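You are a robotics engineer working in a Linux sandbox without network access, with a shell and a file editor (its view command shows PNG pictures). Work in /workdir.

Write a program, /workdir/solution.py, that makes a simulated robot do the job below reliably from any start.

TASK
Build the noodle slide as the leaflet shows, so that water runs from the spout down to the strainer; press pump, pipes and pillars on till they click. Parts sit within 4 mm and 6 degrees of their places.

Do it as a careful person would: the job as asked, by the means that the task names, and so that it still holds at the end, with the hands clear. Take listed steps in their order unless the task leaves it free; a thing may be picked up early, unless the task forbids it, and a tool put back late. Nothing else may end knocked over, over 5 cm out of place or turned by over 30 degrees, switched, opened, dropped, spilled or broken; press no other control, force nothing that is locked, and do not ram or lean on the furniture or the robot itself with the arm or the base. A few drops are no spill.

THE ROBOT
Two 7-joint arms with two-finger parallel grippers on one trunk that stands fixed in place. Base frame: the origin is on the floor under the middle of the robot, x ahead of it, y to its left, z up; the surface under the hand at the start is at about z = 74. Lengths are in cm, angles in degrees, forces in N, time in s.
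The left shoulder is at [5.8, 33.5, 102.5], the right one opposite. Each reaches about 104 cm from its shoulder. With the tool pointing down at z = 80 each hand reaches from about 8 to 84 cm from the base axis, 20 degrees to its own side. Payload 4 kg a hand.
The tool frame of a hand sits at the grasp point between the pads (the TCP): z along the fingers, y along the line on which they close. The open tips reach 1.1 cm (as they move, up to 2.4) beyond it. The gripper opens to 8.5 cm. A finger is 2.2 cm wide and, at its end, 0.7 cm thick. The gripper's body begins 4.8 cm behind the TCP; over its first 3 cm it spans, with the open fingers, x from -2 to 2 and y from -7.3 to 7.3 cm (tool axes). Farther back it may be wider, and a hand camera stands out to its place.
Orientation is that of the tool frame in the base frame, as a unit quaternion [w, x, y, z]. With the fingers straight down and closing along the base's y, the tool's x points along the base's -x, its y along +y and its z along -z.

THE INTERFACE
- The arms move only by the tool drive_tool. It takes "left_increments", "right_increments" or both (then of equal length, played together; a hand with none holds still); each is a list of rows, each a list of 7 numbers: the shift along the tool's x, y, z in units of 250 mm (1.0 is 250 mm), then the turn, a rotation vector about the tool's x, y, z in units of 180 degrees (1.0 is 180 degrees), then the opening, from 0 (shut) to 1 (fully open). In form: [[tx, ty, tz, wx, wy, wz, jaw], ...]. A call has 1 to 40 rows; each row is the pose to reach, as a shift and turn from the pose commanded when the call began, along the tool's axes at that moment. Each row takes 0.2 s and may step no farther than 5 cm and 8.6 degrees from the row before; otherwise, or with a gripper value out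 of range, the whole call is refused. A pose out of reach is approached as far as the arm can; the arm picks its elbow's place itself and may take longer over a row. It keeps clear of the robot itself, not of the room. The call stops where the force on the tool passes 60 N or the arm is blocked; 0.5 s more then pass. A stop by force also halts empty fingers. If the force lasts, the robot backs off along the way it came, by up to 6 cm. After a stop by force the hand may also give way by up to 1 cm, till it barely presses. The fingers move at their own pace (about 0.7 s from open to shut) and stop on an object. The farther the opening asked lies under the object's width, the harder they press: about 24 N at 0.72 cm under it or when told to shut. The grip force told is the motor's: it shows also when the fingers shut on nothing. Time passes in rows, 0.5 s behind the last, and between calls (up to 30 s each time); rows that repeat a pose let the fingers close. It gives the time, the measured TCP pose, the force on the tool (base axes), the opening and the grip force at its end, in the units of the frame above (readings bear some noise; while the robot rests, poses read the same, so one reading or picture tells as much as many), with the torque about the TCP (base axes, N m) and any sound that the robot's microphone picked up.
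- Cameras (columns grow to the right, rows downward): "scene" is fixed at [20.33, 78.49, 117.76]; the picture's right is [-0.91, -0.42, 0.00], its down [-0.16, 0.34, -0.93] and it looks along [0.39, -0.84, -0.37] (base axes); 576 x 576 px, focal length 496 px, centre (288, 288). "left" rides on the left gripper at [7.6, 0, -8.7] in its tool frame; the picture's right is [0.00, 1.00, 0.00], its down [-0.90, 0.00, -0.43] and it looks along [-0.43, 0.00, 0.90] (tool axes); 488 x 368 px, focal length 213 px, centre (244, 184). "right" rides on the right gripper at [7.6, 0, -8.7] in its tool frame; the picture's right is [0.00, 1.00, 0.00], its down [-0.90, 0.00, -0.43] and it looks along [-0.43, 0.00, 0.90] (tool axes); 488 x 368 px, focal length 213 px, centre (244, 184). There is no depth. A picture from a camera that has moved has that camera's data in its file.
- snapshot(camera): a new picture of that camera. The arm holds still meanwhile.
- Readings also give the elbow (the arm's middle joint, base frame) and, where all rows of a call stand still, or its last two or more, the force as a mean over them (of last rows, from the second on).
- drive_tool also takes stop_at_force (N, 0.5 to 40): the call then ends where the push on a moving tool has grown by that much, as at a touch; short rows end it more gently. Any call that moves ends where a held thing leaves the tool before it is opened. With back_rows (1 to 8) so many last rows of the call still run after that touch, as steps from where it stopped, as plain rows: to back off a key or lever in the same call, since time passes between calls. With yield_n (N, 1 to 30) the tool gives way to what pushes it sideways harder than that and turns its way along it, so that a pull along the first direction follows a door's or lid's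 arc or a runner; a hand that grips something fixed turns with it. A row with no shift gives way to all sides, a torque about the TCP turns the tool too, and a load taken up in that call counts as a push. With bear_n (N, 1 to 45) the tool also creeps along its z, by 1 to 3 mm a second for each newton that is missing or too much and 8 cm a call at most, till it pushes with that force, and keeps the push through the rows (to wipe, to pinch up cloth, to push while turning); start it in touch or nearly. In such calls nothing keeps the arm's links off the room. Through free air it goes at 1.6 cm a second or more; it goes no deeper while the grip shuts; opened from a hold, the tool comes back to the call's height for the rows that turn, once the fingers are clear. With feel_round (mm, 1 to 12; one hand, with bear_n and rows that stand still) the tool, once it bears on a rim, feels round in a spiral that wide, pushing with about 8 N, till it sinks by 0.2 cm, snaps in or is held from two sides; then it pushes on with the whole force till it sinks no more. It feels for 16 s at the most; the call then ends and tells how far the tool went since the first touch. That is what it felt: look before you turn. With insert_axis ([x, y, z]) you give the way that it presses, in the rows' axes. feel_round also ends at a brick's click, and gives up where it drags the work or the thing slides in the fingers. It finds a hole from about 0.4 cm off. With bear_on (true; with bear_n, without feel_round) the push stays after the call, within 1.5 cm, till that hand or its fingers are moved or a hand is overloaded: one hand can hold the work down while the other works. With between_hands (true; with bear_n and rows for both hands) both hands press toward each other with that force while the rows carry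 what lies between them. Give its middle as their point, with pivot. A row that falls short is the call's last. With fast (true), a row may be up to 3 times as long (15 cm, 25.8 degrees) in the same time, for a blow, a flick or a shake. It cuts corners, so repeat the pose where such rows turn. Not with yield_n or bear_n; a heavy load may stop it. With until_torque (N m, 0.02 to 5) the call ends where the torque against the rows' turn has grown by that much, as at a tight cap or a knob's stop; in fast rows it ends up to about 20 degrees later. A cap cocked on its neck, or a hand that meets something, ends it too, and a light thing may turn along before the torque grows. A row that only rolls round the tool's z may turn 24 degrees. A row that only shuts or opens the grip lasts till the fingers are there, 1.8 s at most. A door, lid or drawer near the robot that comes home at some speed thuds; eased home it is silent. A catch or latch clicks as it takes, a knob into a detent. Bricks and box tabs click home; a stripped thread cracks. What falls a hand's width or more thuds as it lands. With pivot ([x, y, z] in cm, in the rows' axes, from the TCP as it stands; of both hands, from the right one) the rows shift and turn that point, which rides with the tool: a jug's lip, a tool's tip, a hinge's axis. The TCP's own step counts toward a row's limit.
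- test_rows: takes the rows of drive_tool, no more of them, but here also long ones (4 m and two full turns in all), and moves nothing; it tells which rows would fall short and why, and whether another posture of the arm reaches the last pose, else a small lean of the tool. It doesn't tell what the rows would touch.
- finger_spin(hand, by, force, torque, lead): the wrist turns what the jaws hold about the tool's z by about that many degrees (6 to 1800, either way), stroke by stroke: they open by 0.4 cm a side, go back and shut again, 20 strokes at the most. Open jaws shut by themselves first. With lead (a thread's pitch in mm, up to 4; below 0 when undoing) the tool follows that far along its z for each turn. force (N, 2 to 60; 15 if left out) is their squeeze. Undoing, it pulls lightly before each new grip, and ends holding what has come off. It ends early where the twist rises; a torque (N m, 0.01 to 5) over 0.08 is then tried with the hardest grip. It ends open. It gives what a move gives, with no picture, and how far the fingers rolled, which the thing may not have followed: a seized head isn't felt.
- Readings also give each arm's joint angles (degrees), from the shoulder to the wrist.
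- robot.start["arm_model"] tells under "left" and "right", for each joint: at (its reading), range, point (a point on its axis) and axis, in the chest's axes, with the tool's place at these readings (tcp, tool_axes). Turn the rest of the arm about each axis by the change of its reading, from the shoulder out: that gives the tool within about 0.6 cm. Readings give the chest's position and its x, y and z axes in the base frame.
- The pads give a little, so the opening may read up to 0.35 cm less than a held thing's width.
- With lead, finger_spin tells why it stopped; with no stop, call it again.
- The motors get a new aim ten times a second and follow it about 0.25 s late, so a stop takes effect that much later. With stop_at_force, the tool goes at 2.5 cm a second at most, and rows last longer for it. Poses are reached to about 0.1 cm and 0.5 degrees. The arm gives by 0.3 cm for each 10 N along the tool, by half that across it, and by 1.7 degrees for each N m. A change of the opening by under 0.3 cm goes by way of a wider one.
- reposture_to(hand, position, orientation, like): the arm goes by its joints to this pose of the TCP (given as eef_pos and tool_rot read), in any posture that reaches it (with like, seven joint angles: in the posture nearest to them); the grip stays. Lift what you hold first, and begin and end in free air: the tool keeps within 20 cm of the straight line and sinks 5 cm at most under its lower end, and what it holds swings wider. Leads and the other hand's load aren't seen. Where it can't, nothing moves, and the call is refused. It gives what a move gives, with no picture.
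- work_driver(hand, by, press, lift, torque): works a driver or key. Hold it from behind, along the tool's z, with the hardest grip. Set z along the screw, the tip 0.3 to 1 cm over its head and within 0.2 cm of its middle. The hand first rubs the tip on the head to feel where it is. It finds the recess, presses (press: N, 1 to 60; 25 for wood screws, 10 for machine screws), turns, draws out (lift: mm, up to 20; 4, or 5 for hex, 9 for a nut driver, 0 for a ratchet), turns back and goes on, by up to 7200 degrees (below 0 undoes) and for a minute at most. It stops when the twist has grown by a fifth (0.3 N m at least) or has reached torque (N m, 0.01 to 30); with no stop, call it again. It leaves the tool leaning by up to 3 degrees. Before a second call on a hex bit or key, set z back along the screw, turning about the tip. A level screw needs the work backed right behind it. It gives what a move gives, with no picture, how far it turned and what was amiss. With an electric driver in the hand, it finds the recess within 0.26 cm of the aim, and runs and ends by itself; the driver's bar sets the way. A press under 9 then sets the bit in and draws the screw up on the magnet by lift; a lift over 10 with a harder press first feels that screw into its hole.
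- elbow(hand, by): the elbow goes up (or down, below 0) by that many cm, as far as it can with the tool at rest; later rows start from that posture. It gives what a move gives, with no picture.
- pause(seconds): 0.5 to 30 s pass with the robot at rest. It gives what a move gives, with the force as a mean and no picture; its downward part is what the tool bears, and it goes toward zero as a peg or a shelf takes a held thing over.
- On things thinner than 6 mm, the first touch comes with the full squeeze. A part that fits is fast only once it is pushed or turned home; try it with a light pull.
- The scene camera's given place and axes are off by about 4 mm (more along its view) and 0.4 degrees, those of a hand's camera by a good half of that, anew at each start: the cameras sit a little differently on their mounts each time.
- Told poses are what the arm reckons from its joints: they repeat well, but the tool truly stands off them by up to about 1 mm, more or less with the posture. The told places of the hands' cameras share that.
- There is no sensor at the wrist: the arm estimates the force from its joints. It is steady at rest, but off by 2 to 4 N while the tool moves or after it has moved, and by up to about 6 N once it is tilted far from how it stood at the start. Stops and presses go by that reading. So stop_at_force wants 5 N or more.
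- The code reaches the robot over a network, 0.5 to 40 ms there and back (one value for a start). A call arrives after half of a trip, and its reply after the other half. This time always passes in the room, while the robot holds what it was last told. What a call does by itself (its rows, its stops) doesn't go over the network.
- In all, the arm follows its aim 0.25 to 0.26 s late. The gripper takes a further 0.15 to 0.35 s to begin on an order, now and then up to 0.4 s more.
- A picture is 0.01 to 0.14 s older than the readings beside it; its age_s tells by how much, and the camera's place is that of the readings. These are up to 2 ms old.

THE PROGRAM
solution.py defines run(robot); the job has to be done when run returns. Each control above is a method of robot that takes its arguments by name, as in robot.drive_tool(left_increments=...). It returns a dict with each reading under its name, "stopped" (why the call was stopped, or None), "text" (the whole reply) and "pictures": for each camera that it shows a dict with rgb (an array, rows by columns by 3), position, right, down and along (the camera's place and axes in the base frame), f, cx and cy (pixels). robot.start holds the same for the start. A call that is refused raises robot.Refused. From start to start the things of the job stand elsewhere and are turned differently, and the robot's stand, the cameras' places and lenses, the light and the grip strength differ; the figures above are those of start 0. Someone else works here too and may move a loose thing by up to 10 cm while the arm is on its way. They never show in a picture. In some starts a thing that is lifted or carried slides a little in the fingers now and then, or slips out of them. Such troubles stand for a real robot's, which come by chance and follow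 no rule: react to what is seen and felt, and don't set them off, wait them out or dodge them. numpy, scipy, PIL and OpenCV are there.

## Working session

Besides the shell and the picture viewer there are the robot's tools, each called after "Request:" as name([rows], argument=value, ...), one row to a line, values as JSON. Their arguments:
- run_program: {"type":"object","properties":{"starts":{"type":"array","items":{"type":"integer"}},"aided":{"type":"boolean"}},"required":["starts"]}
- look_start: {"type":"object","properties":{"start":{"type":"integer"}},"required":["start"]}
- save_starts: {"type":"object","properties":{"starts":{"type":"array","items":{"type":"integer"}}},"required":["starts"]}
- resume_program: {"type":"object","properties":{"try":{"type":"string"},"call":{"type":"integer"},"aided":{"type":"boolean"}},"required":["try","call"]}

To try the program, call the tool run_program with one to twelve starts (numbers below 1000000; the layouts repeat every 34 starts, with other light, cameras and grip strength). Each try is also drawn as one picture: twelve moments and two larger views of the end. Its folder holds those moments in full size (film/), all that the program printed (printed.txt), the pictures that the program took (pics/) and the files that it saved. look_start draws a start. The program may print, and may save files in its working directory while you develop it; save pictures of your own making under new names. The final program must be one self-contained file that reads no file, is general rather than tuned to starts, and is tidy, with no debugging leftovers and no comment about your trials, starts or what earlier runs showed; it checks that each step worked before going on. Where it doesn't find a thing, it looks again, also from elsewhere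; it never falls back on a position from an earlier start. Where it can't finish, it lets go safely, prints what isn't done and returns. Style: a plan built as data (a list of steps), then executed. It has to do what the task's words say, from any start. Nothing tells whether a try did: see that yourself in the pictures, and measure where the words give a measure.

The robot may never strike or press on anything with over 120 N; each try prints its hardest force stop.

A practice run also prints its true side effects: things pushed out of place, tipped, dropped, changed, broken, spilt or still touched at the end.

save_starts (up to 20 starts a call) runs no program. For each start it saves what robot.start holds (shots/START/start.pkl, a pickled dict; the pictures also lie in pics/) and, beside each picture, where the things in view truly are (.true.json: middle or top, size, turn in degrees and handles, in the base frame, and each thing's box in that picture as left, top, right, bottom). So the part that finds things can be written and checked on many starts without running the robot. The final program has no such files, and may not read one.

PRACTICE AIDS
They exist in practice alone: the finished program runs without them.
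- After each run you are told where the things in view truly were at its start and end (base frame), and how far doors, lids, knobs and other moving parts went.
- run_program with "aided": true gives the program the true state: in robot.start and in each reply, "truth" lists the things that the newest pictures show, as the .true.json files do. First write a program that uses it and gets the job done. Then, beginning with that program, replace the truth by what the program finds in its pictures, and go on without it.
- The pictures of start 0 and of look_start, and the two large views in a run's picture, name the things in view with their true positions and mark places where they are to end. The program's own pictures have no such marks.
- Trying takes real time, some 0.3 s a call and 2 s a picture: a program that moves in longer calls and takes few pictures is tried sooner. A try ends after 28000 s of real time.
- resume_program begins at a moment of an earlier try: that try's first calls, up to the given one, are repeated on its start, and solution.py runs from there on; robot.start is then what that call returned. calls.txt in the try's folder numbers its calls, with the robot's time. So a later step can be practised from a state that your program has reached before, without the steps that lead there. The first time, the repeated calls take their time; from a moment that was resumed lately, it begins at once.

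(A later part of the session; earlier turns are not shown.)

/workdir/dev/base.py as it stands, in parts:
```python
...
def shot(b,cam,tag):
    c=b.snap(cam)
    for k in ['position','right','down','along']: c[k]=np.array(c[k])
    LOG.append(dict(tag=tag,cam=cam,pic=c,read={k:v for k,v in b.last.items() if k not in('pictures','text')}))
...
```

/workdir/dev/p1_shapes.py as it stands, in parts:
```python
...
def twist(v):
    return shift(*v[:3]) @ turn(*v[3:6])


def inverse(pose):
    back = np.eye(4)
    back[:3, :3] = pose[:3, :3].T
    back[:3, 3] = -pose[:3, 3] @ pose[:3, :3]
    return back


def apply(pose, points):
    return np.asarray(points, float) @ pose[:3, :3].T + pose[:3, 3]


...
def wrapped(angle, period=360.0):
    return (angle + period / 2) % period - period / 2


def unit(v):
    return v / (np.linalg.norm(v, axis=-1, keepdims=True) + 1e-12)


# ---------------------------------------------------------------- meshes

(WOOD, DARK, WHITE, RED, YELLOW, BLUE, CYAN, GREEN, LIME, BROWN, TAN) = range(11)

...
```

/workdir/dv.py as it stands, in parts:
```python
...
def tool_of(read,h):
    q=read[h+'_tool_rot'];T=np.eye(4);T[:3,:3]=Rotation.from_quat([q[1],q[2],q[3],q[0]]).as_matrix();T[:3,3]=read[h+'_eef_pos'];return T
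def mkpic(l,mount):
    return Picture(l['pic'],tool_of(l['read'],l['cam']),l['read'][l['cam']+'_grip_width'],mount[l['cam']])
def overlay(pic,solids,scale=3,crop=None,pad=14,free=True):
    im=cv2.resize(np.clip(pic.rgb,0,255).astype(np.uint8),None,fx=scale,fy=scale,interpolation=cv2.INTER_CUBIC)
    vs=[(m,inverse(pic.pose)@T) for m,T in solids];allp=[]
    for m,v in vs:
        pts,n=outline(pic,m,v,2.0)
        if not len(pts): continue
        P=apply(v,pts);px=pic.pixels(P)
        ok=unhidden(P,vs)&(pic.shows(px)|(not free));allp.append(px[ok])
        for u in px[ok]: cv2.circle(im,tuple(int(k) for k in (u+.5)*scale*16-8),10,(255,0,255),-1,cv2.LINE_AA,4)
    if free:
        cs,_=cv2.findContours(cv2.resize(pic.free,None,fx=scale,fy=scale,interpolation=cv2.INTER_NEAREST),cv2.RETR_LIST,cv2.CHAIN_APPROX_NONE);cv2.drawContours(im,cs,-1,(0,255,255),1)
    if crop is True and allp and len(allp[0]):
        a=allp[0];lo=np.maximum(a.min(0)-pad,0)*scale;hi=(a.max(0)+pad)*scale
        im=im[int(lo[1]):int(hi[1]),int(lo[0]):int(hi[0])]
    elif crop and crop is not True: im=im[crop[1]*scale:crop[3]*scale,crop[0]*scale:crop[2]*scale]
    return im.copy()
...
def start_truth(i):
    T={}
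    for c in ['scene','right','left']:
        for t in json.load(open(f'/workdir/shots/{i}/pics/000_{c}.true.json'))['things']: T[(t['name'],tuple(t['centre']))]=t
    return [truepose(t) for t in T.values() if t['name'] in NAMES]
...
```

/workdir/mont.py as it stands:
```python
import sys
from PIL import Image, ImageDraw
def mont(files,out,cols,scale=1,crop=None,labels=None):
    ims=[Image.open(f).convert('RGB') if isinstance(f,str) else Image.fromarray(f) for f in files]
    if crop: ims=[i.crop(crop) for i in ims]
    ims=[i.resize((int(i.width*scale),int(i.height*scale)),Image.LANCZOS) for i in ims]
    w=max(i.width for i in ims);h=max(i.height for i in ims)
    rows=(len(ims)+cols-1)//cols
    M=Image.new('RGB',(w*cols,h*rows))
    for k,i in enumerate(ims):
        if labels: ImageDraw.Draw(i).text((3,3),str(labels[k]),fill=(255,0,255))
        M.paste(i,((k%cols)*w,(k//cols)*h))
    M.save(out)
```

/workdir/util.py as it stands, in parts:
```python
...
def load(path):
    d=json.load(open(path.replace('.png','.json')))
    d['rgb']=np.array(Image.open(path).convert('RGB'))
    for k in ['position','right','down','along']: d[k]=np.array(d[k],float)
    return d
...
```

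```bash
cd /workdir; cut -c1-900 runs/007_start0/printed.txt | head -150
```

```text
little white pump 0.0 19.1
seat z [51.935  1.4   77.28 ]
   [51.93, 1.37, 78.37] F [1.4, -0.6, 0.5] w 0.0  
   [51.95, 1.38, 78.25] F [0.7, -0.8, 0.6] w 0.0  
   [51.94, 1.37, 78.13] F [1.4, -0.3, 2.3] w 0.0  
   [51.94, 1.37, 78.13] F [0.7, -0.7, 4.6] w 0.0  
   [51.94, 1.37, 78.13] F [0.5, -1.2, 5.9] w 0.0  
   [51.94, 1.37, 78.13] F [-0.5, -2.2, 9.3] w 0.0  
   [51.94, 1.37, 78.13] F [-1.2, -2.6, 11.0] w 0.0  
   [51.94, 1.37, 78.13] F [-2.2, -3.2, 14.2] w 0.0  
   [51.94, 1.37, 78.13] F [-2.7, -4.0, 16.1] w 0.0  
   [51.94, 1.37, 78.13] F [-3.5, -4.7, 19.3] w 0.0  
   [51.94, 1.37, 78.13] F [-4.1, -5.3, 21.5] w 0.0  
   [51.94, 1.38, 78.12] F [-5.2, -6.1, 24.8] w 0.0  
   [51.94, 1.38, 78.12] F [-6.0, -6.6, 26.1] w 0.0  
   [51.94, 1.38, 78.12] F [-7.0, -7.4, 29.3] w 0.0  
   [51.94, 1.38, 78.12] F [-7.1, -8.0, 30.9] w 0.0  
   [51.94, 1.38, 78.12] F [-8.0, -8.9, 34.1] w 0.0  
   [51.94, 1.38, 78.12] F [-8.3, -9.5, 35.8] w 0.0  
   [51.93, 1.38, 78.12] F [-9.3, -10.3, 39.1] w 0.0  
SHORT right [np.float64(51.935), np.float64(1.4), 100] [51.99  1.31 97.84] [17.8, 45.4, -42.5, 61.3, 28.6, 82.8, 125.6]
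taken
blue filter sleeve 4.32 23.5
SHORT right [np.float64(51.935), np.float64(1.4), 100] [51.82  0.39 99.72] [65.6, 69.4, 111.4, 63.8, -79.5, 117.4, -175.2]
seat z [51.935  1.4   77.08 ]
   [51.85, 1.43, 80.53] F [0.6, -0.4, -0.5] w 4.32  
   [51.89, 1.48, 80.34] F [1.8, -0.3, 1.1] w 4.32  
   [51.9, 1.47, 80.28] F [1.4, 0.8, 0.5] w 4.32  
   [51.9, 1.46, 80.13] F [1.0, 0.2, 0.2] w 4.32  
   [51.92, 1.44, 79.93] F [-0.7, -0.3, 1.2] w 4.32  
   [51.9, 1.47, 79.81] F [0.4, -1.8, 0.5] w 4.32  
   [51.86, 1.45, 79.69] F [0.6, -2.7, -0.7] w 4.32  
   [51.88, 1.44, 79.48] F [1.2, -0.7, 0.0] w 4.32  
   [51.85, 1.48, 79.39] F [1.2, -0.1, -0.1] w 4.32  
   [51.87, 1.48, 79.22] F [0.7, 1.0, 0.3] w 4.32  
   [51.85, 1.45, 79.02] F [2.8, 0.3, 0.0] w 4.32  
   [51.87, 1.45, 78.9] F [1.4, -0.8, 0.2] w 4.32  
   [51.88, 1.45, 78.79] F [0.7, -0.9, -0.4] w 4.32  
   [51.86, 1.45, 78.64] F [0.7, 1.0, -0.3] w 4.32  
   [51.89, 1.45, 78.4] F [1.8, 0.0, 0.5] w 4.32  
   [51.9, 1.45, 78.28] F [0.7, 0.8, 0.0] w 4.32  
   [51.87, 1.48, 78.18] F [1.7, 0.1, 0.7] w 4.32  
   [51.9, 1.47, 77.99] F [0.6, 0.4, 0.8] w 4.32  
   [51.89, 1.46, 77.85] F [1.2, -1.1, 1.5] w 4.32  
   [51.87, 1.45, 77.75] F [0.9, -1.6, 1.1] w 4.32  
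   [51.89, 1.46, 77.51] F [0.4, -0.4, 1.7] w 4.32  
   [51.86, 1.46, 77.42] F [1.0, -1.3, 0.9] w 4.32  
   [51.84, 1.46, 77.29] F [0.5, -0.6, 0.7] w 4.32  
   [51.87, 1.47, 77.18] F [0.8, -1.2, 2.2] w 4.32  
   [51.87, 1.48, 77.17] F [-0.2, -2.2, 4.7] w 4.32  
   [51.89, 1.49, 77.17] F [-0.3, -2.4, 5.6] w 4.32  
   [51.92, 1.51, 77.17] F [0.4, -1.6, 8.7] w 4.32  
   [51.92, 1.51, 77.17] F [0.2, -2.2, 10.3] w 4.32  
   TRUTH blue filter sleeve [51.9, 1.6, 76.0] 57.0 0 [74.6, 77.4]
red relish pot 4.92 23.8
seat z [54.335 -5.65  77.78 ]
   [54.37, -5.65, 78.48] F [0.6, -1.2, 1.3] w 4.92  
   [54.34, -5.65, 78.33] F [0.4, -1.0, 1.1] w 4.92  
   [54.35, -5.65, 78.2] F [0.5, -0.6, 1.1] w 4.92  
   [54.34, -5.66, 78.07] F [1.4, -1.2, 0.9] w 4.92  
   [54.34, -5.66, 77.92] F [0.9, -1.0, 1.9] w 4.92  
   [54.34, -5.65, 77.89] F [1.0, -0.9, 3.8] w 4.92  
   [54.35, -5.65, 77.88] F [-0.1, -1.8, 8.1] w 4.92  
   [54.35, -5.65, 77.87] F [-0.8, -2.1, 9.7] w 4.92  
   TRUTH red relish pot [54.3, -5.6, 76.6] -27.0 0 [74.6, 78.6]
noodle strainer 7.75 23.7
seat z [47.335  6.4   78.08 ]
   [47.25, 6.27, 78.96] F [-2.0, -3.4, 4.5] w 7.75  
   [47.24, 6.26, 78.94] F [-2.6, -3.3, 7.7] w 7.75  
   [47.22, 6.27, 78.92] F [-3.1, -5.4, 9.8] w 7.75  
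   [47.2, 6.2, 78.84] F [-4.9, -5.4, 9.8] w 7.75  
   [47.17, 6.2, 78.7] F [-5.2, -6.9, 11.8] w 7.75  
   TRUTH noodle strainer [47.3, 6.5, 76.6] -112.0 0 [74.6, 78.6]
long green pipe 1.75 24.3
seat z [51.935  1.4   86.96 ]
   [51.96, 1.39, 88.32] F [1.4, -0.5, 0.1] w 1.75  
   [51.96, 1.4, 88.19] F [1.6, 0.2, 0.4] w 1.75  
   [51.95, 1.4, 87.98] F [1.5, -0.6, -0.2] w 1.75  
   [51.96, 1.38, 87.83] F [1.7, -1.0, -0.8] w 1.75  
   [51.95, 1.38, 87.69] F [1.1, -1.1, -0.5] w 1.75  
   [51.94, 1.36, 87.6] F [1.7, -0.8, 0.0] w 1.75  
   [51.93, 1.38, 87.39] F [0.7, -0.7, -0.2] w 1.75  
   [51.93, 1.36, 87.26] F [-0.4, -0.7, -0.6] w 1.75  
   [51.94, 1.38, 87.12] F [1.1, -0.7, 0.7] w 1.75  
   [51.94, 1.38, 86.97] F [2.0, -0.5, 1.2] w 1.75  
   [51.95, 1.4, 86.74] F [1.4, -0.8, 1.0] w 1.75  
   [51.94, 1.4, 86.64] F [1.7, -0.7, 0.5] w 1.75  
   [51.94, 1.39, 86.51] F [1.7, -0.4, 1.4] w 1.75  
   [51.9, 1.38, 86.39] F [0.8, -0.1, 0.3] w 1.75  
   [51.91, 1.37, 86.22] F [0.7, -0.1, 0.7] w 1.75  
   [51.93, 1.38, 86.07] F [0.2, 0.2, 0.4] w 1.75  
   [51.92, 1.39, 85.93] F [0.3, -1.0, -0.2] w 1.75  
   [51.92, 1.38, 85.77] F [1.2, -0.5, -0.7] w 1.75  
   [51.93, 1.39, 85.65] F [0.3, -0.2, 0.1] w 1.75  
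   [51.88, 1.4, 85.47] F [1.0, 0.7, 0.1] w 1.75  
   TRUTH long green pipe [52.0, 1.5, 80.5] -100.0 0 [74.6, 86.4]
white pillar 3.19 24.2
seat z [58.035  5.4   77.08 ]
   [57.94, 5.41, 78.22] F [1.4, -1.0, 3.0] w 3.19  
   [57.96, 5.4, 78.19] F [2.2, -0.5, 5.1] w 3.19  
   [58.0, 5.38, 78.15] F [2.6, -0.8, 6.1] w 3.19  
   [58.06, 5.42, 78.07] F [2.8, 0.4, 6.4] w 3.19  
   [58.11, 5.4, 77.72] F [6.6, 0.3, 1.0] w 3.19  
   [58.12, 5.33, 77.45] F [4.3, 0.5, 1.8] w 3.19  
   [58.14, 5.34, 77.26] F [5.4, -0.2, 2.7] w 3.19  
   [58.11, 5.37, 77.2] F [5.8, -0.3, 2.1] w 3.19  
   [58.11, 5.37, 77.17] F [4.9, -1.4, 4.1] w 3.19  
   [58.11, 5.39, 77.09] F [4.2, -0.5, 5.5] w 3.19  {'heard': 'snap'}
   [58.11, 5.39, 77.09] F [3.3, -1.4, 7.3] w 3.19  
   [58.11, 5.39, 77.09] F [1.7, -2.1, 10.7] w 3.19  
   [58.11, 5.39, 77.09] F [0.8, -2.9, 12.9] w 3.19  
   [58.11, 5.39, 77.09] F [-0.3, -1.4, 13.1] w 3.19  
   [58.11, 5.39, 77.09] F [-1.2, -3.6, 17.6] w 3.19  
   [58.11, 5.39, 77.09] F [-1.5, -3.9, 18.2] w 3.19  
   [58.11, 5.39, 77.09] F [-2.2, -4.8, 21.3] w 3.19  
   [58.11, 5.39, 77.09] F [-2.3, -5.5, 22.9] w 3.19  
SHORT right [np.float64(58.035000000000004), np.float64(5.4), 100] [57.78  5.45 98.43] [29.0, 54.6, -28.5, 34.9, 23.0, 94.0, 135.4]
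   TRUTH white pillar [58.0, 5.5, 77.0] 0.0 0 [74.6, 79.4]
green chute 4.39 23.9
seat z [58.035  5.4   81.58 ]
   [57.98, 5.37, 82.81] F [0.5, -0.7, -0.3] w 4.39  
   [57.98, 5.35, 82.73] F [-1.5, -0.2, 0.1] w 4.39  
   [57.96, 5.37, 82.61] F [-0.5, -1.2, 0.7] w 4.39  
   [58.0, 5.36, 82.38] F [-0.8, -0.4, 1.5] w 4.39  
   [57.98, 5.34, 82.24] F [-1.1, 0.1, 2.0] w 4.39  
   [57.96, 5.38, 82.12] F [-0.6, 0.7, 1.9] w 4.39  
   [57.97, 5.35, 81.98] F [-0.2, 1.4, 1.6] w 4.39  
   [57.97, 5.37, 81.85] F [1.2, -0.9, 1.3] w 4.39  
   [57.98, 5.37, 81.62] F [1.0, -1.2, 2.1] w 4.39  
   [57.98, 5.36, 81.6] F [0.0, -0.6, 4.0] w 4.39  
   [57.98, 5.36, 81.6] F [-0.5, -0.1, 6.2] w 4.39  
   [57.98, 5.37, 81.6] F [-0.3, -0.3, 8.9] w 4.39  
   [57.99, 5.36, 81.6] F [-1.7, 1.0, 11.4] w 4.39  
   [57.99, 5.37, 81.6] F [-2.1, 0.9, 13.6] w 4.39  
   [57.99, 5.36, 81.59] F [-2.4, 1.2, 15.6] w 4.39  
   [58.02, 5.36, 81.58] F [-3.3, 2.0, 18.4] w 4.39  
   TRUTH green chute [58.1, 5.5, 80.4] 179.0 0 [78.0, 82.8]
```

View /workdir/runs/007_start0/film.png

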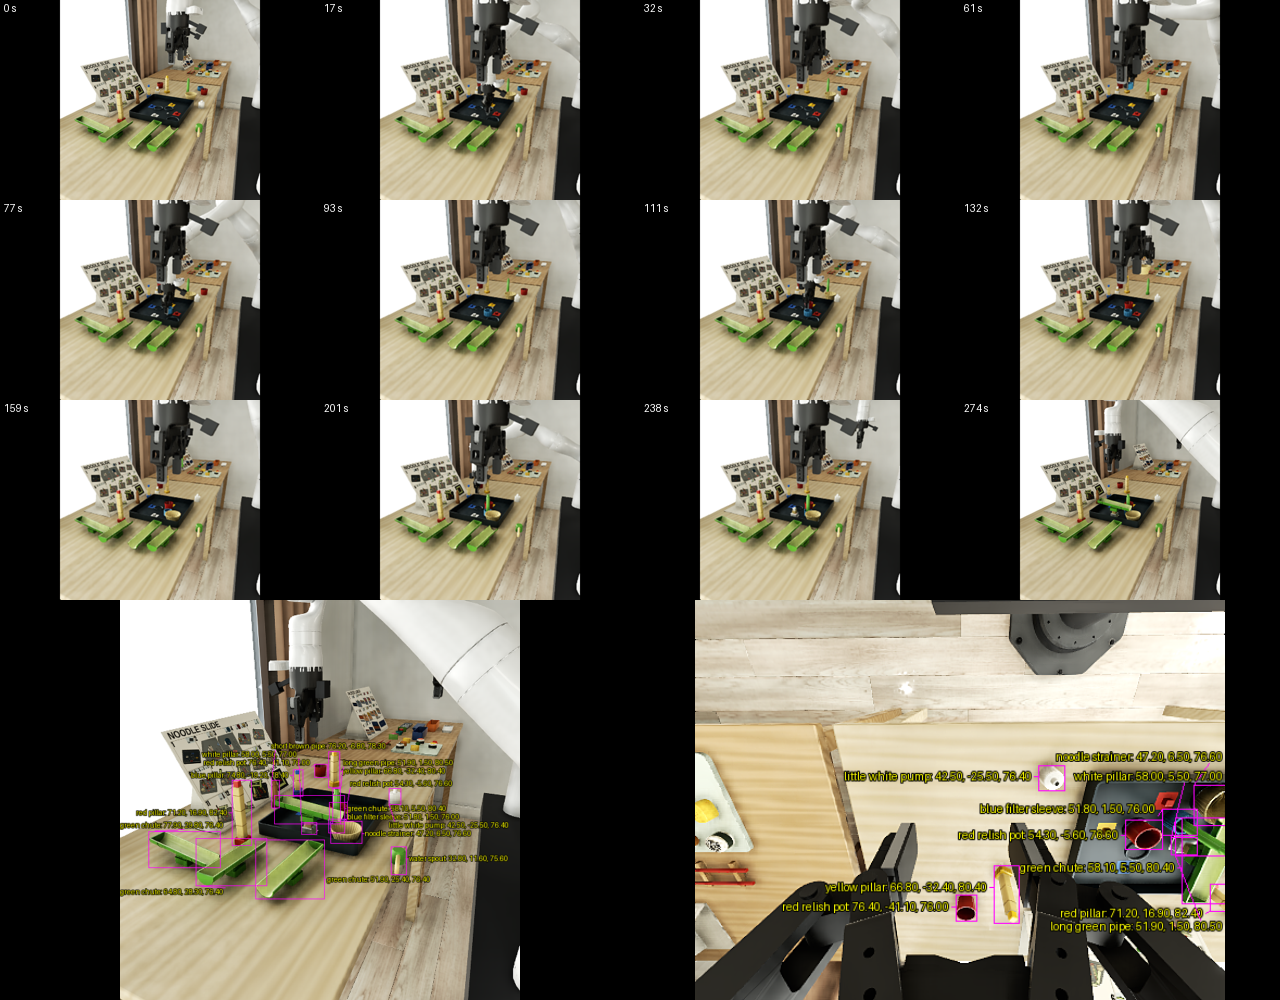

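```bash
cd /workdir; python - <<'E'
from dv import *
L=pickle.load(open('runs/007_start0/log.pkl','rb'))
sel=[1,5,9,13,16,17,20,21,23,24,25,27]
mont([L[i]['pic']['rgb'] for i in sel],'v/a.png',3,1,labels=[L[i]['tag'] for i in sel])
print(L[1]['read']['right_tool_rot'],L[1]['read']["right joints allow a turn about the tool's z of"] if "right joints allow a turn about the tool's z of" in L[1]['read'] else None)
for l in L[:28:2]:
    h=l['cam'];print(l['tag'],l['read'][h+'_joint angles'],l['read'][h+'_elbow'])
print(np.median(L[1]['pic']['rgb'][100:200,100:400].reshape(-1,3),0))
E
```

```text
[0.002, -0.001, 1.0, 0.0] [350.0, -70.0]
little white pump grip [4.9, 39.7, -30.5, 122.0, 41.6, 29.2, 112.4] [32.61, -31.29, 135.08]
little white pump seated [18.6, 57.6, -36.6, 76.2, 36.7, 58.1, 118.2] [39.69, -22.38, 125.4]
blue filter sleeve grip [-2.2, 41.6, 27.3, 111.9, -33.0, 34.0, -128.1] [34.09, -34.7, 133.69]
blue filter sleeve seated [47.6, 53.3, 20.2, 77.9, -20.3, 52.5, 157.7] [29.31, -8.4, 127.51]
red relish pot grip [-39.5, 42.2, -40.3, 121.8, 50.4, 34.6, 142.4] [27.1, -51.3, 133.89]
red relish pot seated [6.0, 59.7, -46.9, 80.5, 46.9, 60.4, 117.7] [42.0, -29.99, 124.1]
noodle strainer grip [-15.4, 43.8, -35.0, 110.9, 40.4, 38.0, 89.7] [33.7, -41.31, 133.08]
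noodle strainer seated [54.0, 51.1, 19.5, 79.3, -19.1, 52.8, -165.1] [25.8, -6.72, 128.81]
long green pipe grip [19.2, 38.5, 34.0, 102.2, -28.1, 48.0, -152.0] [31.19, -24.91, 135.2]
long green pipe seated [19.3, 50.7, -35.1, 73.3, 29.3, 64.8, 123.3] [36.71, -22.89, 129.39]
white pillar grip [11.6, 66.5, 24.7, 48.3, -24.6, 69.4, -160.7] [44.0, -25.8, 119.0]
white pillar seated [26.0, 64.3, -26.3, 55.7, 25.9, 65.0, 130.1] [40.2, -16.98, 121.0]
green chute grip [-3.6, 38.2, -21.8, 116.9, 27.0, 29.7, -122.3] [31.8, 35.21, 135.72]
green chute seated [7.8, 57.9, -43.1, 71.4, 39.5, 65.1, -52.7] [41.2, 28.89, 125.2]
[73. 80. 77.]
```

View /workdir/v/a.png

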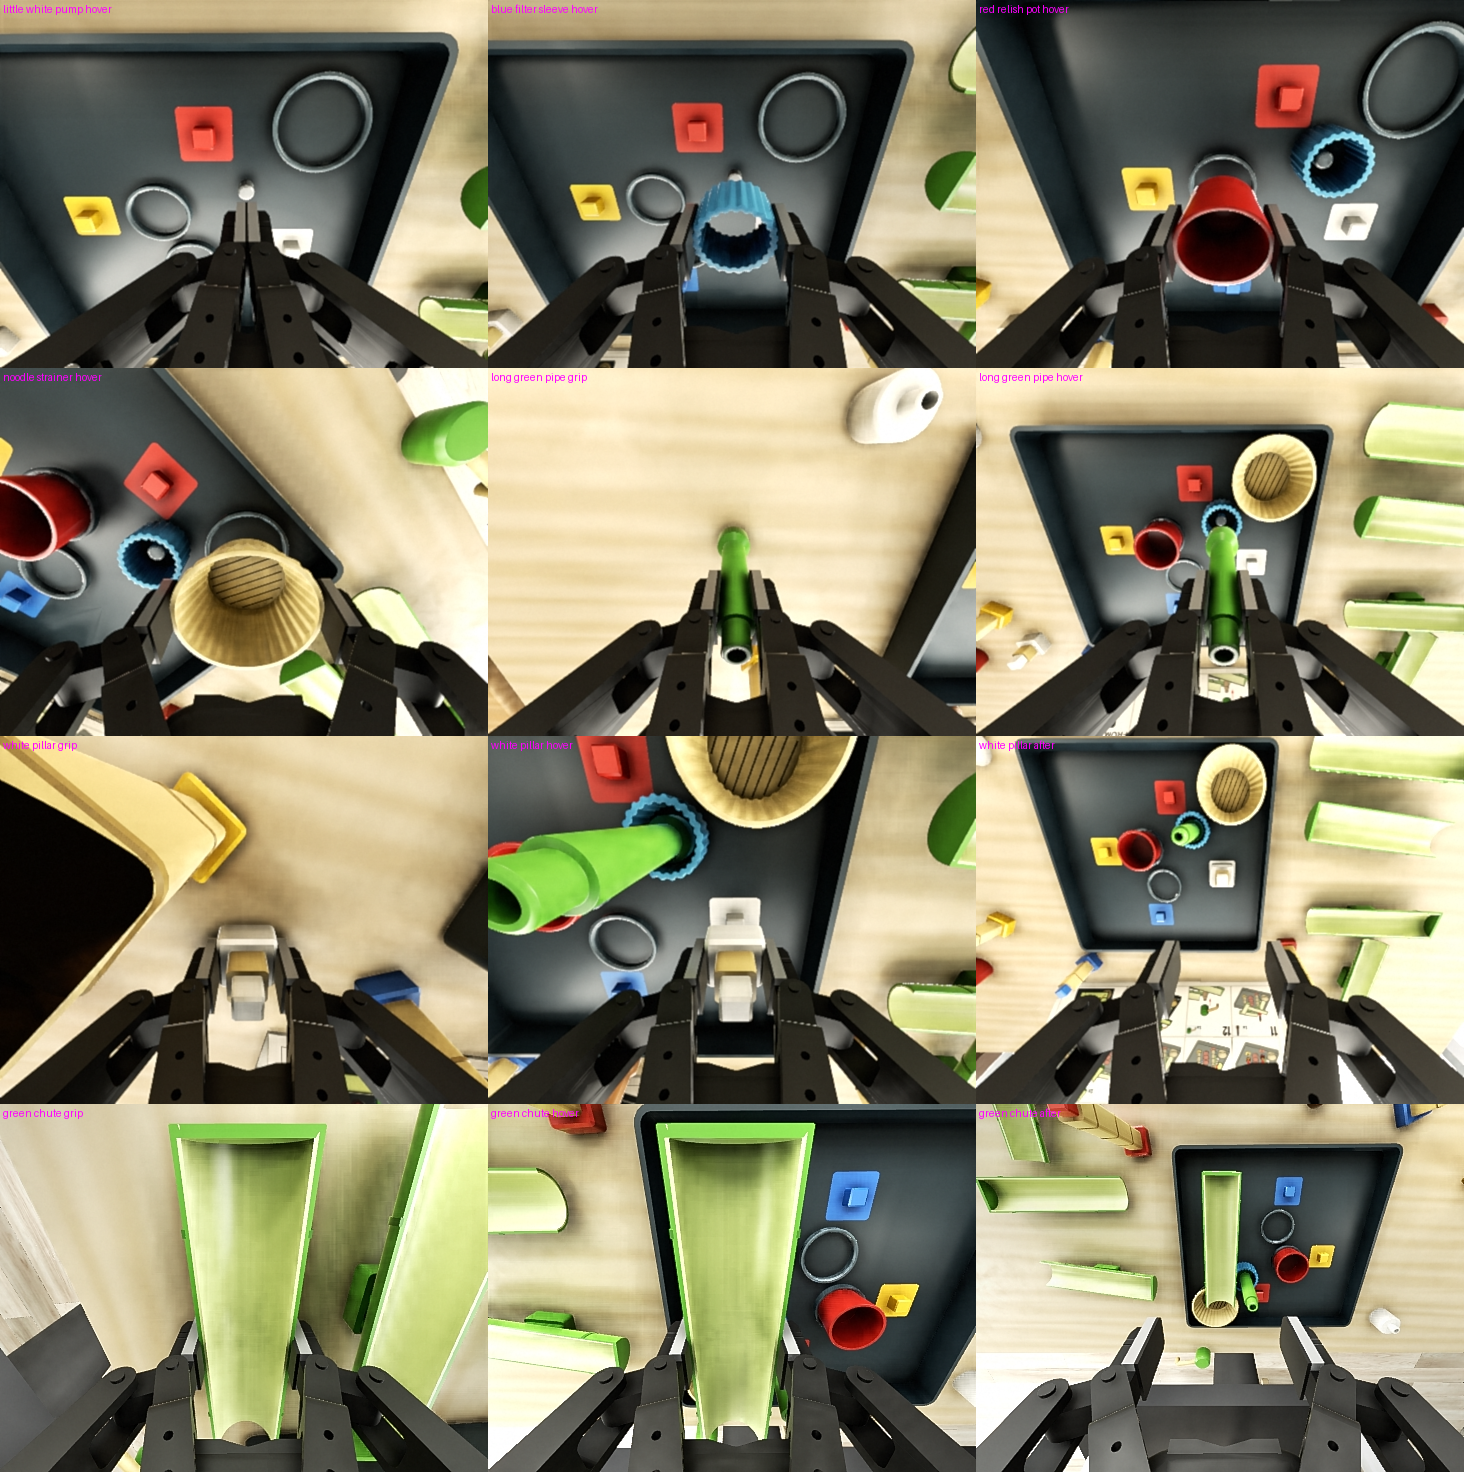

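```bash
cd /workdir; cp dev/p3_sight.py dev/p3_old.py; cat > dev/p3_sight.py <<'E'


# ---------------------------------------------------------------- the hand's shape

CAMERA = np.array([7.6, 0.0, -8.7])
FULLY_OPEN = 8.5


def finger_tip(opening):
    """How far the finger tips reach beyond the TCP."""
    return np.sqrt(5.715 ** 2 - (opening / 2 - 0.6) ** 2) - 3.3


def finger_boxes(opening):
    """Both fingers as boxes (low corner, high corner) in the tool frame."""
    half, tip = opening / 2, finger_tip(opening)
    finger = [((-1.1, half, tip - 3.8), (1.1, half + 0.75, tip)),
              ((-1.15, half + 0.7, tip - 3.8), (1.15, half + 1.45, tip - 0.5)),
              ((-1.6, half + 0.3, tip - 5.6), (1.6, half + 2.0, tip - 3.8)),
              ((-1.0, half + 1.0, tip - 6.0), (1.0, half + 3.6, tip - 4.2)),
              ((-2.0, min(half, 2.0) + 0.1, -9.5), (2.0, half + 1.0, tip - 5.6)),
              ((-1.0, 2.0, -9.5), (1.0, 7.3, tip - 6.0))]
    mirrored = [((low[0], -high[1], low[2]), (high[0], -low[1], high[2])) for low, high in finger]
    return np.array(finger + mirrored + [((-2.0, -4.3, -9.5), (2.0, 4.3, -4.8))])


def hand_boxes(opening):
    """The fingers, the wrist and the cameras on it."""
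    return np.concatenate([finger_boxes(opening), [((-5.6, -2.0, -11.8), (-3.0, 2.0, -8.0)),
                                                   ((-3.9, -3.9, -36.0), (3.9, 3.9, -9.4)),
                                                   ((3.5, -1.6, -12.5), (10.0, 1.6, -8.2)),
                                                   ((3.5, -4.6, -19.0), (8.0, 4.6, -12.8))]])


# ---------------------------------------------------------------- pictures

WOOD_TINT = np.array([1.0, 0.92, 0.73])
ANY = (-9, -8, 400, 401)

# Hue, saturation and value of each colour, each as: none, full, full, none.
SHADES = {
    DARK: (ANY, (-1, 0, 0.5, 0.8), (-1, 0, 0.35, 0.6)),
    WHITE: (ANY, (-1, 0, 0.13, 0.25), (0.35, 0.55, 2, 3)),
    RED: ((-30, -15, 14, 24), (0.25, 0.45, 2, 3), (0.04, 0.1, 2, 3)),
    YELLOW: ((30, 37, 57, 64), (0.42, 0.62, 2, 3), (0.15, 0.3, 2, 3)),
    BLUE: ((195, 208, 235, 255), (0.15, 0.35, 2, 3), (0.12, 0.25, 2, 3)),
    CYAN: ((172, 186, 208, 218), (0.2, 0.4, 2, 3), (0.12, 0.25, 2, 3)),
    GREEN: ((62, 78, 130, 155), (0.15, 0.35, 2, 3), (0.04, 0.1, 2, 3)),
    LIME: ((50, 60, 85, 105), (0.06, 0.16, 0.7, 0.9), (0.15, 0.3, 2, 3)),
    BROWN: ((12, 22, 34, 40), (0.35, 0.5, 2, 3), (0.08, 0.16, 2, 3)),
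    TAN: ((30, 36, 50, 58), (0.28, 0.42, 0.7, 0.85), (0.15, 0.3, 2, 3)),
}


class Picture:
    """A hand camera's picture. mount is the camera's error of place; it is shared and refined later."""

    def __init__(self, shot, tool, opening, mount, gains=None):
        self.rgb = np.asarray(shot["rgb"], np.float32)
        self.height, self.width = self.rgb.shape[:2]
        self.focal, self.centre = shot["f"], np.array([shot["cx"], shot["cy"]]) - 0.5
        self.told = np.eye(4)
        self.told[:3] = np.transpose([shot[key] for key in ("right", "down", "along", "position")])
        self.told[:3, :3] = Rotation.from_matrix(self.told[:3, :3]).as_matrix()
        self.tool, self.mount = tool, mount
        fingers = [list(itertools.product(*zip(*box))) for box in finger_boxes(opening)]
        self.free = 1 - self.covered(apply(tool, fingers))
        self.free[[0, 1, -2, -1]] = self.free[:, [0, 1, -2, -1]] = 0
        self.gains = self.table_gains() if gains is None else gains

        balanced = cv2.GaussianBlur(self.rgb, (0, 0), 0.6) * self.gains
        red, green, blue = cv2.split(balanced)
        self.tones = cv2.merge([(red + green + blue) / 3, 1.3 * (red - green), (red + green) / 2 - blue])
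        hue, saturation, value = cv2.split(cv2.cvtColor(balanced / 255, cv2.COLOR_RGB2HSV))
        channels = wrapped(hue - 120) + 120, saturation, value
        self.shades = np.float32([np.prod([np.interp(c, band, (0, 1, 1, 0)) for c, band in zip(channels, SHADES[colour])], 0)
                                  for colour in sorted(SHADES)])

    @property
    def pose(self):
        return self.told @ twist(self.mount)

    def pixels(self, points):
        """Where points given in the camera's frame show."""
        return points[..., :2] / np.maximum(points[..., 2:], 0.5) * self.focal + self.centre

    def project(self, points):
        return self.pixels(apply(inverse(self.pose), points))

    def covered(self, bodies):
        """The pixels behind convex bodies, each given by its corners."""
        mask = np.zeros((self.height, self.width), np.uint8)
        for corners in bodies:
            cv2.fillConvexPoly(mask, cv2.convexHull(self.project(corners).round().astype(np.int32)), 1)
        return cv2.dilate(mask, np.ones((3, 3), np.uint8))

    def table_gains(self):
        """The white balance that gives the table its known tint."""
        pixels = self.project(lattice((40, 75), (-50, 40), 1.0, TABLE))
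        colours = self.sample(self.rgb, pixels[self.shows(pixels)])
        colours = colours[(colours.min(1) > 90) & (colours.max(1) < 252)]
        gains = WOOD_TINT / np.median(colours / colours[:, 1:2], 0)
        return np.float32(gains / gains[1])

    def sample(self, image, pixels):
        flat = pixels.reshape(-1, 2).astype(np.float32)
        padded = np.resize(flat, (-(-len(flat) // 1024) * 1024, 2)).reshape(-1, 1024, 2)
        values = cv2.remap(image, padded, None, cv2.INTER_LINEAR).reshape(-1, *image.shape[2:])
        return values[:len(flat)].reshape(pixels.shape[:-1] + image.shape[2:])

    def cells(self, pixels):
        """Rows and columns; what lies outside the picture falls on its border."""
        return (np.clip(pixels[..., 1] + 0.5, 0, self.height - 1).astype(int),
                np.clip(pixels[..., 0] + 0.5, 0, self.width - 1).astype(int))

    def shows(self, pixels):
        return self.free[self.cells(pixels)] > 0

    def shade(self, colours, pixels):
        """How well each pixel matches its colour, from 0 to 1."""
        return self.shades[(colours, *self.cells(pixels))]


def first_hits(rays, corners):
    """For rays from the origin: the multiple of each that first meets a triangle, and which."""
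    a, b, c = corners.transpose(1, 0, 2)
    edges = np.stack([np.cross(b, c), np.cross(c, a), np.cross(a, b)]).astype(np.float32)
    shares = rays.astype(np.float32) @ edges.transpose(0, 2, 1)
    within = (shares.min(0) >= 0) | (shares.max(0) <= 0)
    with np.errstate(divide="ignore", invalid="ignore"):
        depths = np.sum(a * edges[0], 1).astype(np.float32) / shares.sum(0)
    depths = np.where(within & (depths > 0), depths, np.inf)
    return depths.min(1), depths.argmin(1)


def unhidden(points, solids):
    """Which points no solid hides; points and the solids' poses are in the camera's frame."""
    seen = points[:, 2] > 2
    ranges = np.linalg.norm(points, axis=1)
    for mesh, view in solids:
        middle = apply(view, mesh.middle)
        near = seen & (np.linalg.norm(np.cross(points, middle), axis=1) < mesh.radius * ranges)
        if near.any():
            depths = first_hits(points[near], apply(view, mesh.corners))[0]
            seen[near] = depths > 1 - 0.15 / ranges[near]
    return seen


def in_view(picture, solids):
    back = inverse(picture.pose)
    return [(mesh, back @ pose) for mesh, pose in solids]


# ---------------------------------------------------------------- fitting meshes to edges

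def outline(picture, mesh, view, others=(), spacing=3.0):
    """Points on the mesh's visible edges, their normals in the picture, and the colours behind and
    before each along its normal (-1 for the background)."""
    eye = inverse(view)[:3, 3]
    facing = np.sum((eye - mesh.corners[:, 0]) * mesh.normals, 1)[mesh.sides] > 0
    drawn = np.flatnonzero((facing[:, 0] != facing[:, 1]) | (mesh.creases & facing.any(1)))
    drawn = drawn[(apply(view, mesh.ends[drawn])[..., 2] > 2).all(1)]
    pixels = picture.pixels(apply(view, mesh.ends[drawn]))
    spans = pixels[:, 1] - pixels[:, 0]
    normals = unit(spans[:, ::-1] * (1, -1))
    colours = np.full((len(drawn), 2), -1)
    for faces, faced in zip(mesh.sides[drawn].T, facing[drawn].T):
        before = np.sum((picture.pixels(apply(view, mesh.corners[faces].mean(1))) - pixels[:, 0]) * normals, 1) > 0
        colours[faced, before[faced].astype(int)] = mesh.colours[faces[faced]]

    marks = np.concatenate([[0], np.cumsum(np.minimum(np.linalg.norm(spans, axis=1), 600))])
    along = np.arange(spacing / 2, marks[-1], spacing)
    edge = np.searchsorted(marks, along) - 1
    share = ((along - marks[edge]) / np.diff(marks)[edge])[:, None]
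    points = mesh.ends[drawn[edge], 0] * (1 - share) + mesh.ends[drawn[edge], 1] * share
    seen = np.flatnonzero(picture.shows(picture.pixels(apply(view, points))))
    seen = seen[unhidden(apply(view, points[seen]), [(mesh, view), *others])]
    return points[seen], normals[edge[seen]], colours[edge[seen]]


def edge_matches(picture, mesh, view, reach, others=()):
    """For points on the mesh's edges: the nearest fitting edge in the picture, and its strength (0 to 1)."""
    points, normals, colours = outline(picture, mesh, view, others)
    if not len(points):
        return points, normals, np.zeros(0), np.zeros(0)
    pixels = picture.pixels(apply(view, points))
    steps = np.arange(-reach - 1.25, reach + 1.3, 0.5)
    lines = pixels[:, None] + steps[:, None] * normals[:, None]
    beside = normals[:, None, ::-1] * (1, -1)
    tones = sum(picture.sample(picture.tones, lines + k * beside) for k in (-1, 0, 1)) / 3
    slopes = np.linalg.norm(tones[:, 3:] - tones[:, :-3], axis=2)
    before, here, after = slopes[:, :-2], slopes[:, 1:-1], slopes[:, 2:]
    places = steps[1:-4] + 0.75
    spots = pixels[:, None] + places[:, None] * normals[:, None]

    agreement = ((here >= before) & (here > after) & picture.shows(spots)).astype(float)
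    for own, way in zip(colours.T, (-2.0, 2.0)):
        shade = picture.shade(np.where(own < 0, colours.max(1), own)[:, None], spots + way * normals[:, None])
        agreement *= np.where(own[:, None] < 0, 1 - 0.6 * shade, 0.4 + 0.6 * shade)
    merit = agreement * here / (here + 40) * np.exp(-0.7 * (places / reach) ** 2)
    pick = np.arange(len(points)), merit.argmax(1)
    offsets = places[pick[1]] + 0.25 * (before[pick] - after[pick]) / np.minimum(before[pick] - 2 * here[pick] + after[pick], -1e-3)
    strength = agreement[pick] * here[pick] ** 2 / (here[pick] ** 2 + 15 ** 2)
    return points, normals, np.sum(pixels * normals, 1) + np.clip(offsets, -reach - 1, reach + 1), strength


def fit(mesh, pictures, views_of, spread, others=(), reaches=(4, 2.5, 1.5)):
    """Finds the numbers x for which the mesh, seen from views_of(x), lies on the pictures' edges.

    spread tells how far from zero each number is expected. Returns x and the share of the
    mesh's edges that the pictures confirm.
    """
    spread = np.asarray(spread, float)
    x, support = np.zeros(len(spread)), 0.0
    blockers = [in_view(picture, others) for picture in pictures]
    for reach in reaches:
        matches = [edge_matches(picture, mesh, view, reach, blocking)
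                   for picture, view, blocking in zip(pictures, views_of(x), blockers)]
        strength = np.concatenate([match[3] for match in matches])
        if len(strength) < 12:
            return x, 0.0

        def misses(x):
            return np.concatenate([np.sum(picture.pixels(apply(view, points)) * normals, 1) - found for picture, view,
                                   (points, normals, found, _) in zip(pictures, views_of(x), matches)])

        miss = misses(x)
        slopes = np.transpose([(misses(x + step) - miss) * 100 for step in np.diag(spread / 100)])
        for scale in (0.6 * reach, 0.4 * reach, 0.3 * reach, 0.3 * reach):
            weighted = slopes.T * strength / (1 + (miss / scale) ** 2) / (4 * scale ** 2)
            step = np.linalg.solve(weighted @ slopes + np.eye(len(x)), -weighted @ miss - x / spread)
            x, miss = x + step * spread, miss + slopes @ step
        support = np.mean(strength * np.exp(-(miss / 1.2) ** 2))
    return x, support
E
python - <<'E'
import re
s=open('/workdir/dev/p1_shapes.py').read()
s=s.replace("(WOOD, DARK, WHITE, RED, YELLOW, BLUE, CYAN, GREEN, LIME, BROWN, TAN) = range(11)","DARK, WHITE, RED, YELLOW, BLUE, CYAN, GREEN, LIME, BROWN, TAN = range(10)")
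s=s.replace('''# ---------------------------------------------------------------- meshes
''','''def lattice(xs, ys, pitch, z):
    """Points on a level grid between the given bounds."""
    x, y = np.meshgrid(np.arange(xs[0], xs[1] + 1e-6, pitch), np.arange(ys[0], ys[1] + 1e-6, pitch))
    return np.stack([x.ravel(), y.ravel(), np.full(x.size, z)], 1)


# ---------------------------------------------------------------- meshes
''')
open('/workdir/dev/p1_shapes.py','w').write(s)
s=open('/workdir/dv.py').read()
s=s.replace("pts,n=outline(pic,m,v,2.0)","pts,n,_=outline(pic,m,v,(),2.0)").replace("def mkpic(l,mount):","def mkpic(l,mount,gains=None):").replace("mount[l['cam']])","mount[l['cam']],gains and gains[l['cam']])")
s+='''
PAL=np.array([(40,40,60),(255,255,255),(255,0,0),(255,255,0),(0,0,255),(0,220,255),(0,160,0),(170,255,120),(130,60,0),(230,150,60)],float)
def classes(pic):
    k=pic.shades.argmax(0);w=pic.shades.max(0)[...,None]
    return (PAL[k]*w+np.array([128,128,128])*(1-w)).astype(np.uint8)*pic.free[...,None]
'''
open('/workdir/dv.py','w').write(s)
E
python - <<'E'
from dv import *
ims=[]
for i in (1,4,7,10,13,16):
    s=pickle.load(open(f'shots/{i}/start.pkl','rb'))
    h='right' if i%2 else 'left'
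    pc=Picture(s['pictures'][h],tool_of(s,h),s[h+'_grip_width'],np.zeros(6));ims+=[pc.rgb.astype(np.uint8),classes(pc)];print(pc.gains)
mont(ims,'v/a.png',4,.85)
E
```

```text
[1.1080625  1.         0.88065416]
[1.0209895  1.         0.95244086]
[1.0494466 1.        0.8897554]
[1.0188376  1.         0.96145916]
[1.0414678 1.        0.9163591]
[0.97035366 1.         0.9859402 ]
```

View /workdir/v/a.png

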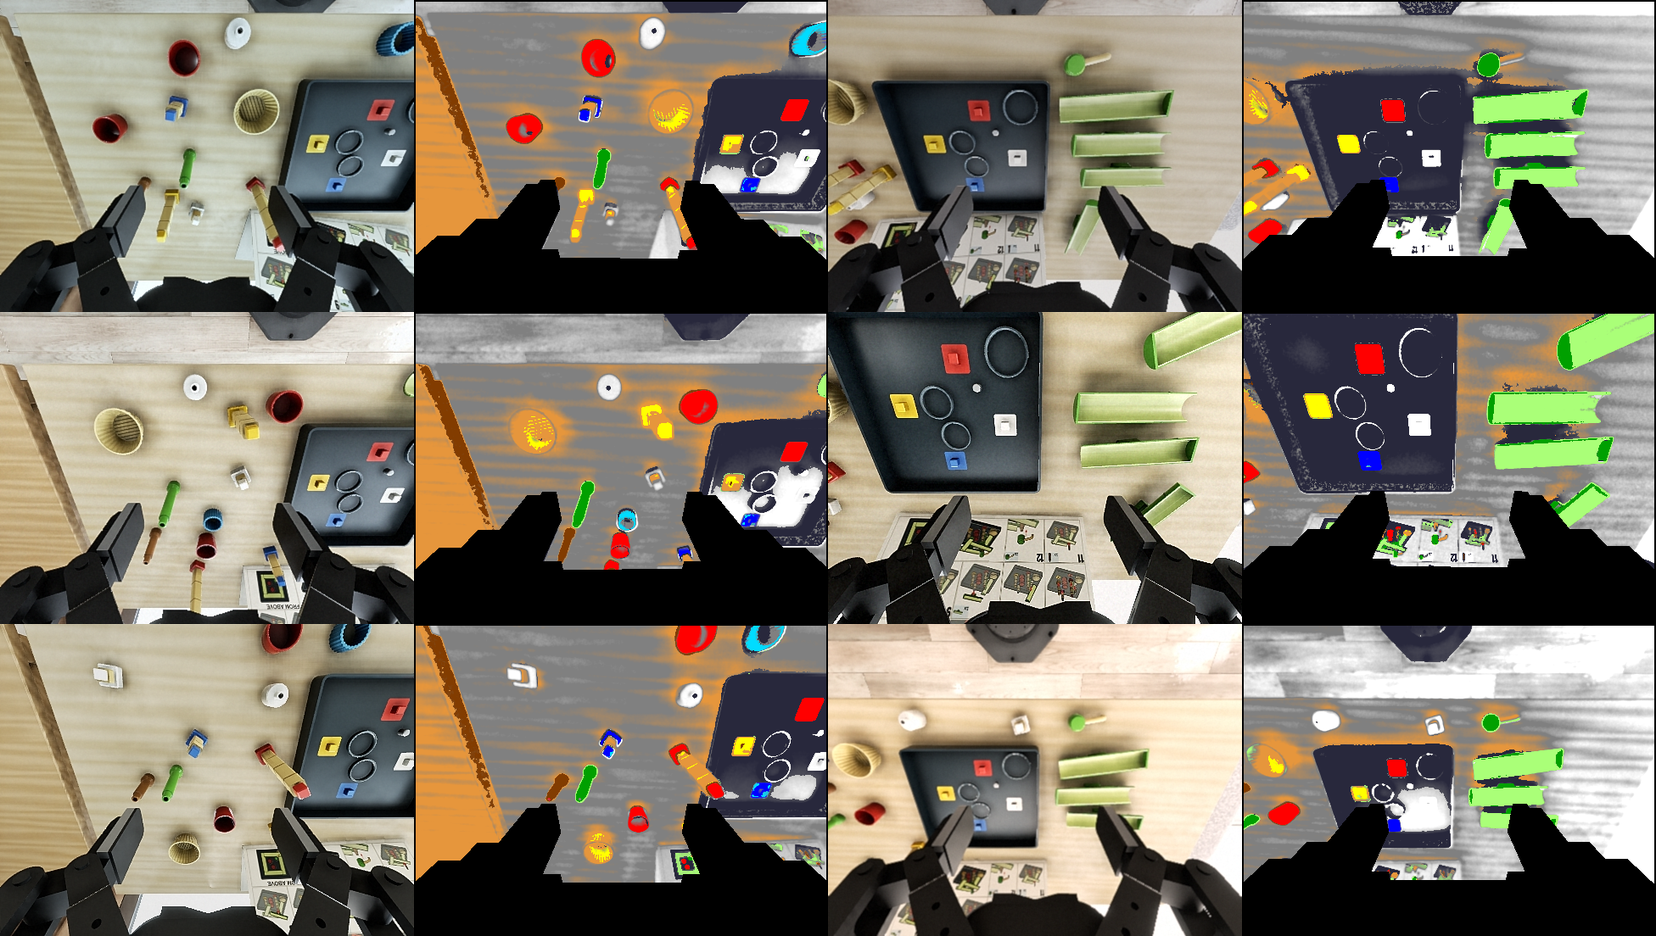

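```bash
cd /workdir; df -h . | tail -1; python - <<'E'
from dv import *
for i in range(20):
    s=pickle.load(open(f'shots/{i}/start.pkl','rb'))
    print(i,s['chest position'],{round(T[2,3],2) for k,T in start_truth(i)},s['left_eef_pos'],s['right_eef_pos'],s['left_joint angles'][6],s['right_joint angles'][6],s['pictures']['left']['f'],s['pictures']['right']['f'],s['left_grip_width'])
print(s['arm_model']['right'])
E
```

```text
/dev/vda        252G  1.7G   80G   3% /
0 [0.0, 0.0, 102.48] {np.float64(74.0)} [41.53, 19.63, 107.69] [51.46, -17.5, 104.0] 140.2 142.8 212.7 212.7 8.52
1 [-0.0, -0.0, 102.46] {np.float64(74.0)} [45.16, 8.32, 107.1] [48.93, -39.25, 100.37] 141.4 -152.2 212.7 212.7 8.51
2 [0.0, -0.01, 102.47] {np.float64(74.0)} [52.49, 13.96, 102.56] [52.75, -33.93, 100.2] 141.5 150.1 212.7 212.7 8.52
3 [-0.01, 0.02, 102.47] {np.float64(74.0)} [43.37, 15.28, 105.28] [49.43, -22.76, 100.56] 148.4 143.4 212.7 212.7 8.51
4 [0.01, -0.0, 102.5] {np.float64(74.0)} [53.55, 9.29, 100.77] [48.87, -39.23, 98.79] 140.8 -150.6 212.7 212.7 8.51
5 [-0.01, -0.01, 102.46] {np.float64(74.0)} [52.69, 13.24, 102.42] [46.07, -28.82, 103.81] 146.0 136.5 212.7 212.7 8.53
6 [-0.0, 0.0, 102.49] {np.float64(74.0)} [45.65, 5.56, 97.87] [43.89, -32.03, 104.69] 135.9 137.7 212.7 212.7 8.5
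7 [-0.01, 0.01, 102.48] {np.float64(74.0)} [45.64, 5.5, 100.83] [48.31, -39.91, 99.27] 137.5 -149.7 212.7 212.7 8.51
8 [0.0, 0.03, 102.47] {np.float64(74.0)} [53.4, 10.15, 102.28] [50.22, -37.62, 99.9] 141.9 -153.3 212.7 212.7 8.53
9 [-0.01, 0.01, 102.47] {np.float64(74.0)} [42.55, 17.33, 108.87] [47.49, -26.53, 104.22] 142.1 137.1 212.7 212.7 8.52
10 [-0.01, -0.01, 102.49] {np.float64(74.0)} [53.19, 10.88, 98.74] [48.71, -24.07, 98.29] 143.0 138.7 212.7 212.7 8.52
11 [-0.0, -0.0, 102.48] {np.float64(74.0)} [44.54, 11.44, 105.76] [48.26, -24.96, 106.52] 140.0 144.3 212.7 212.7 8.51
12 [-0.0, 0.0, 102.49] {np.float64(74.0)} [45.44, 6.68, 107.95] [55.11, -47.08, 101.39] 140.0 -143.3 212.7 212.7 8.52
13 [-0.0, -0.02, 102.49] {np.float64(74.0)} [50.79, 19.44, 101.89] [47.71, -26.06, 101.6] 149.0 133.9 212.7 212.7 8.52
14 [0.01, -0.01, 102.48] {np.float64(74.0)} [45.62, 5.84, 98.82] [46.37, -34.12, 106.91] 137.4 149.2 212.7 212.7 8.52
15 [-0.0, 0.01, 102.5] {np.float64(74.0)} [44.47, 11.89, 107.22] [47.22, -26.88, 106.89] 141.7 141.3 212.7 212.7 8.51
16 [0.01, 0.02, 102.48] {np.float64(74.0)} [44.67, 10.77, 105.06] [46.16, -28.69, 103.71] 139.5 136.4 212.7 212.7 8.5
17 [-0.01, 0.02, 102.48] {np.float64(74.0)} [43.33, 15.23, 106.27] [42.67, -17.32, 108.05] 144.8 144.7 212.7 212.7 8.52
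18 [0.01, -0.02, 102.49] {np.float64(74.0)} [54.28, 2.73, 106.77] [40.33, -48.02, 108.77] 140.5 -148.3 212.7 212.7 8.53
19 [0.01, -0.02, 102.47] {np.float64(74.0)} [43.99, 13.43, 106.73] [48.32, -24.9, 100.47] 145.5 138.5 212.7 212.7 8.52
{'at': [-30.84, 34.5, -68.85, 89.97, 32.65, 78.18, 138.49], 'range': [[-175.0, 175.0], [-126.0, 126.0], [-175.0, 175.0], [2.0, 145.0], [-175.0, 175.0], [-117.0, 117.0], [-175.0, 175.0]], 'point': [[6.0, -33.0, -12.84], [5.72, -33.46, 0.0], [15.63, -40.12, 17.34], [25.56, -45.78, 35.01], [40.54, -31.82, 31.1], [48.31, -24.94, 28.94], [48.31, -24.91, 12.2]], 'axis': [[0.0, 0.0, 1.0], [0.5127, 0.8586, 0.0], [-0.4863, 0.2903, -0.8242], [-0.475, 0.7038, 0.5282], [-0.7337, -0.6482, 0.2038], [-0.6621, 0.7494, 0.0], [-0.0007, -0.0007, 1.0]], 'slides': [False, False, False, False, False, False, False], 'tcp': [48.32, -24.9, -2.01], 'tool_axes': [[-1.0, 0.001, -0.0007], [0.001, 1.0, 0.0007], [0.0007, 0.0007, -1.0]]}
```

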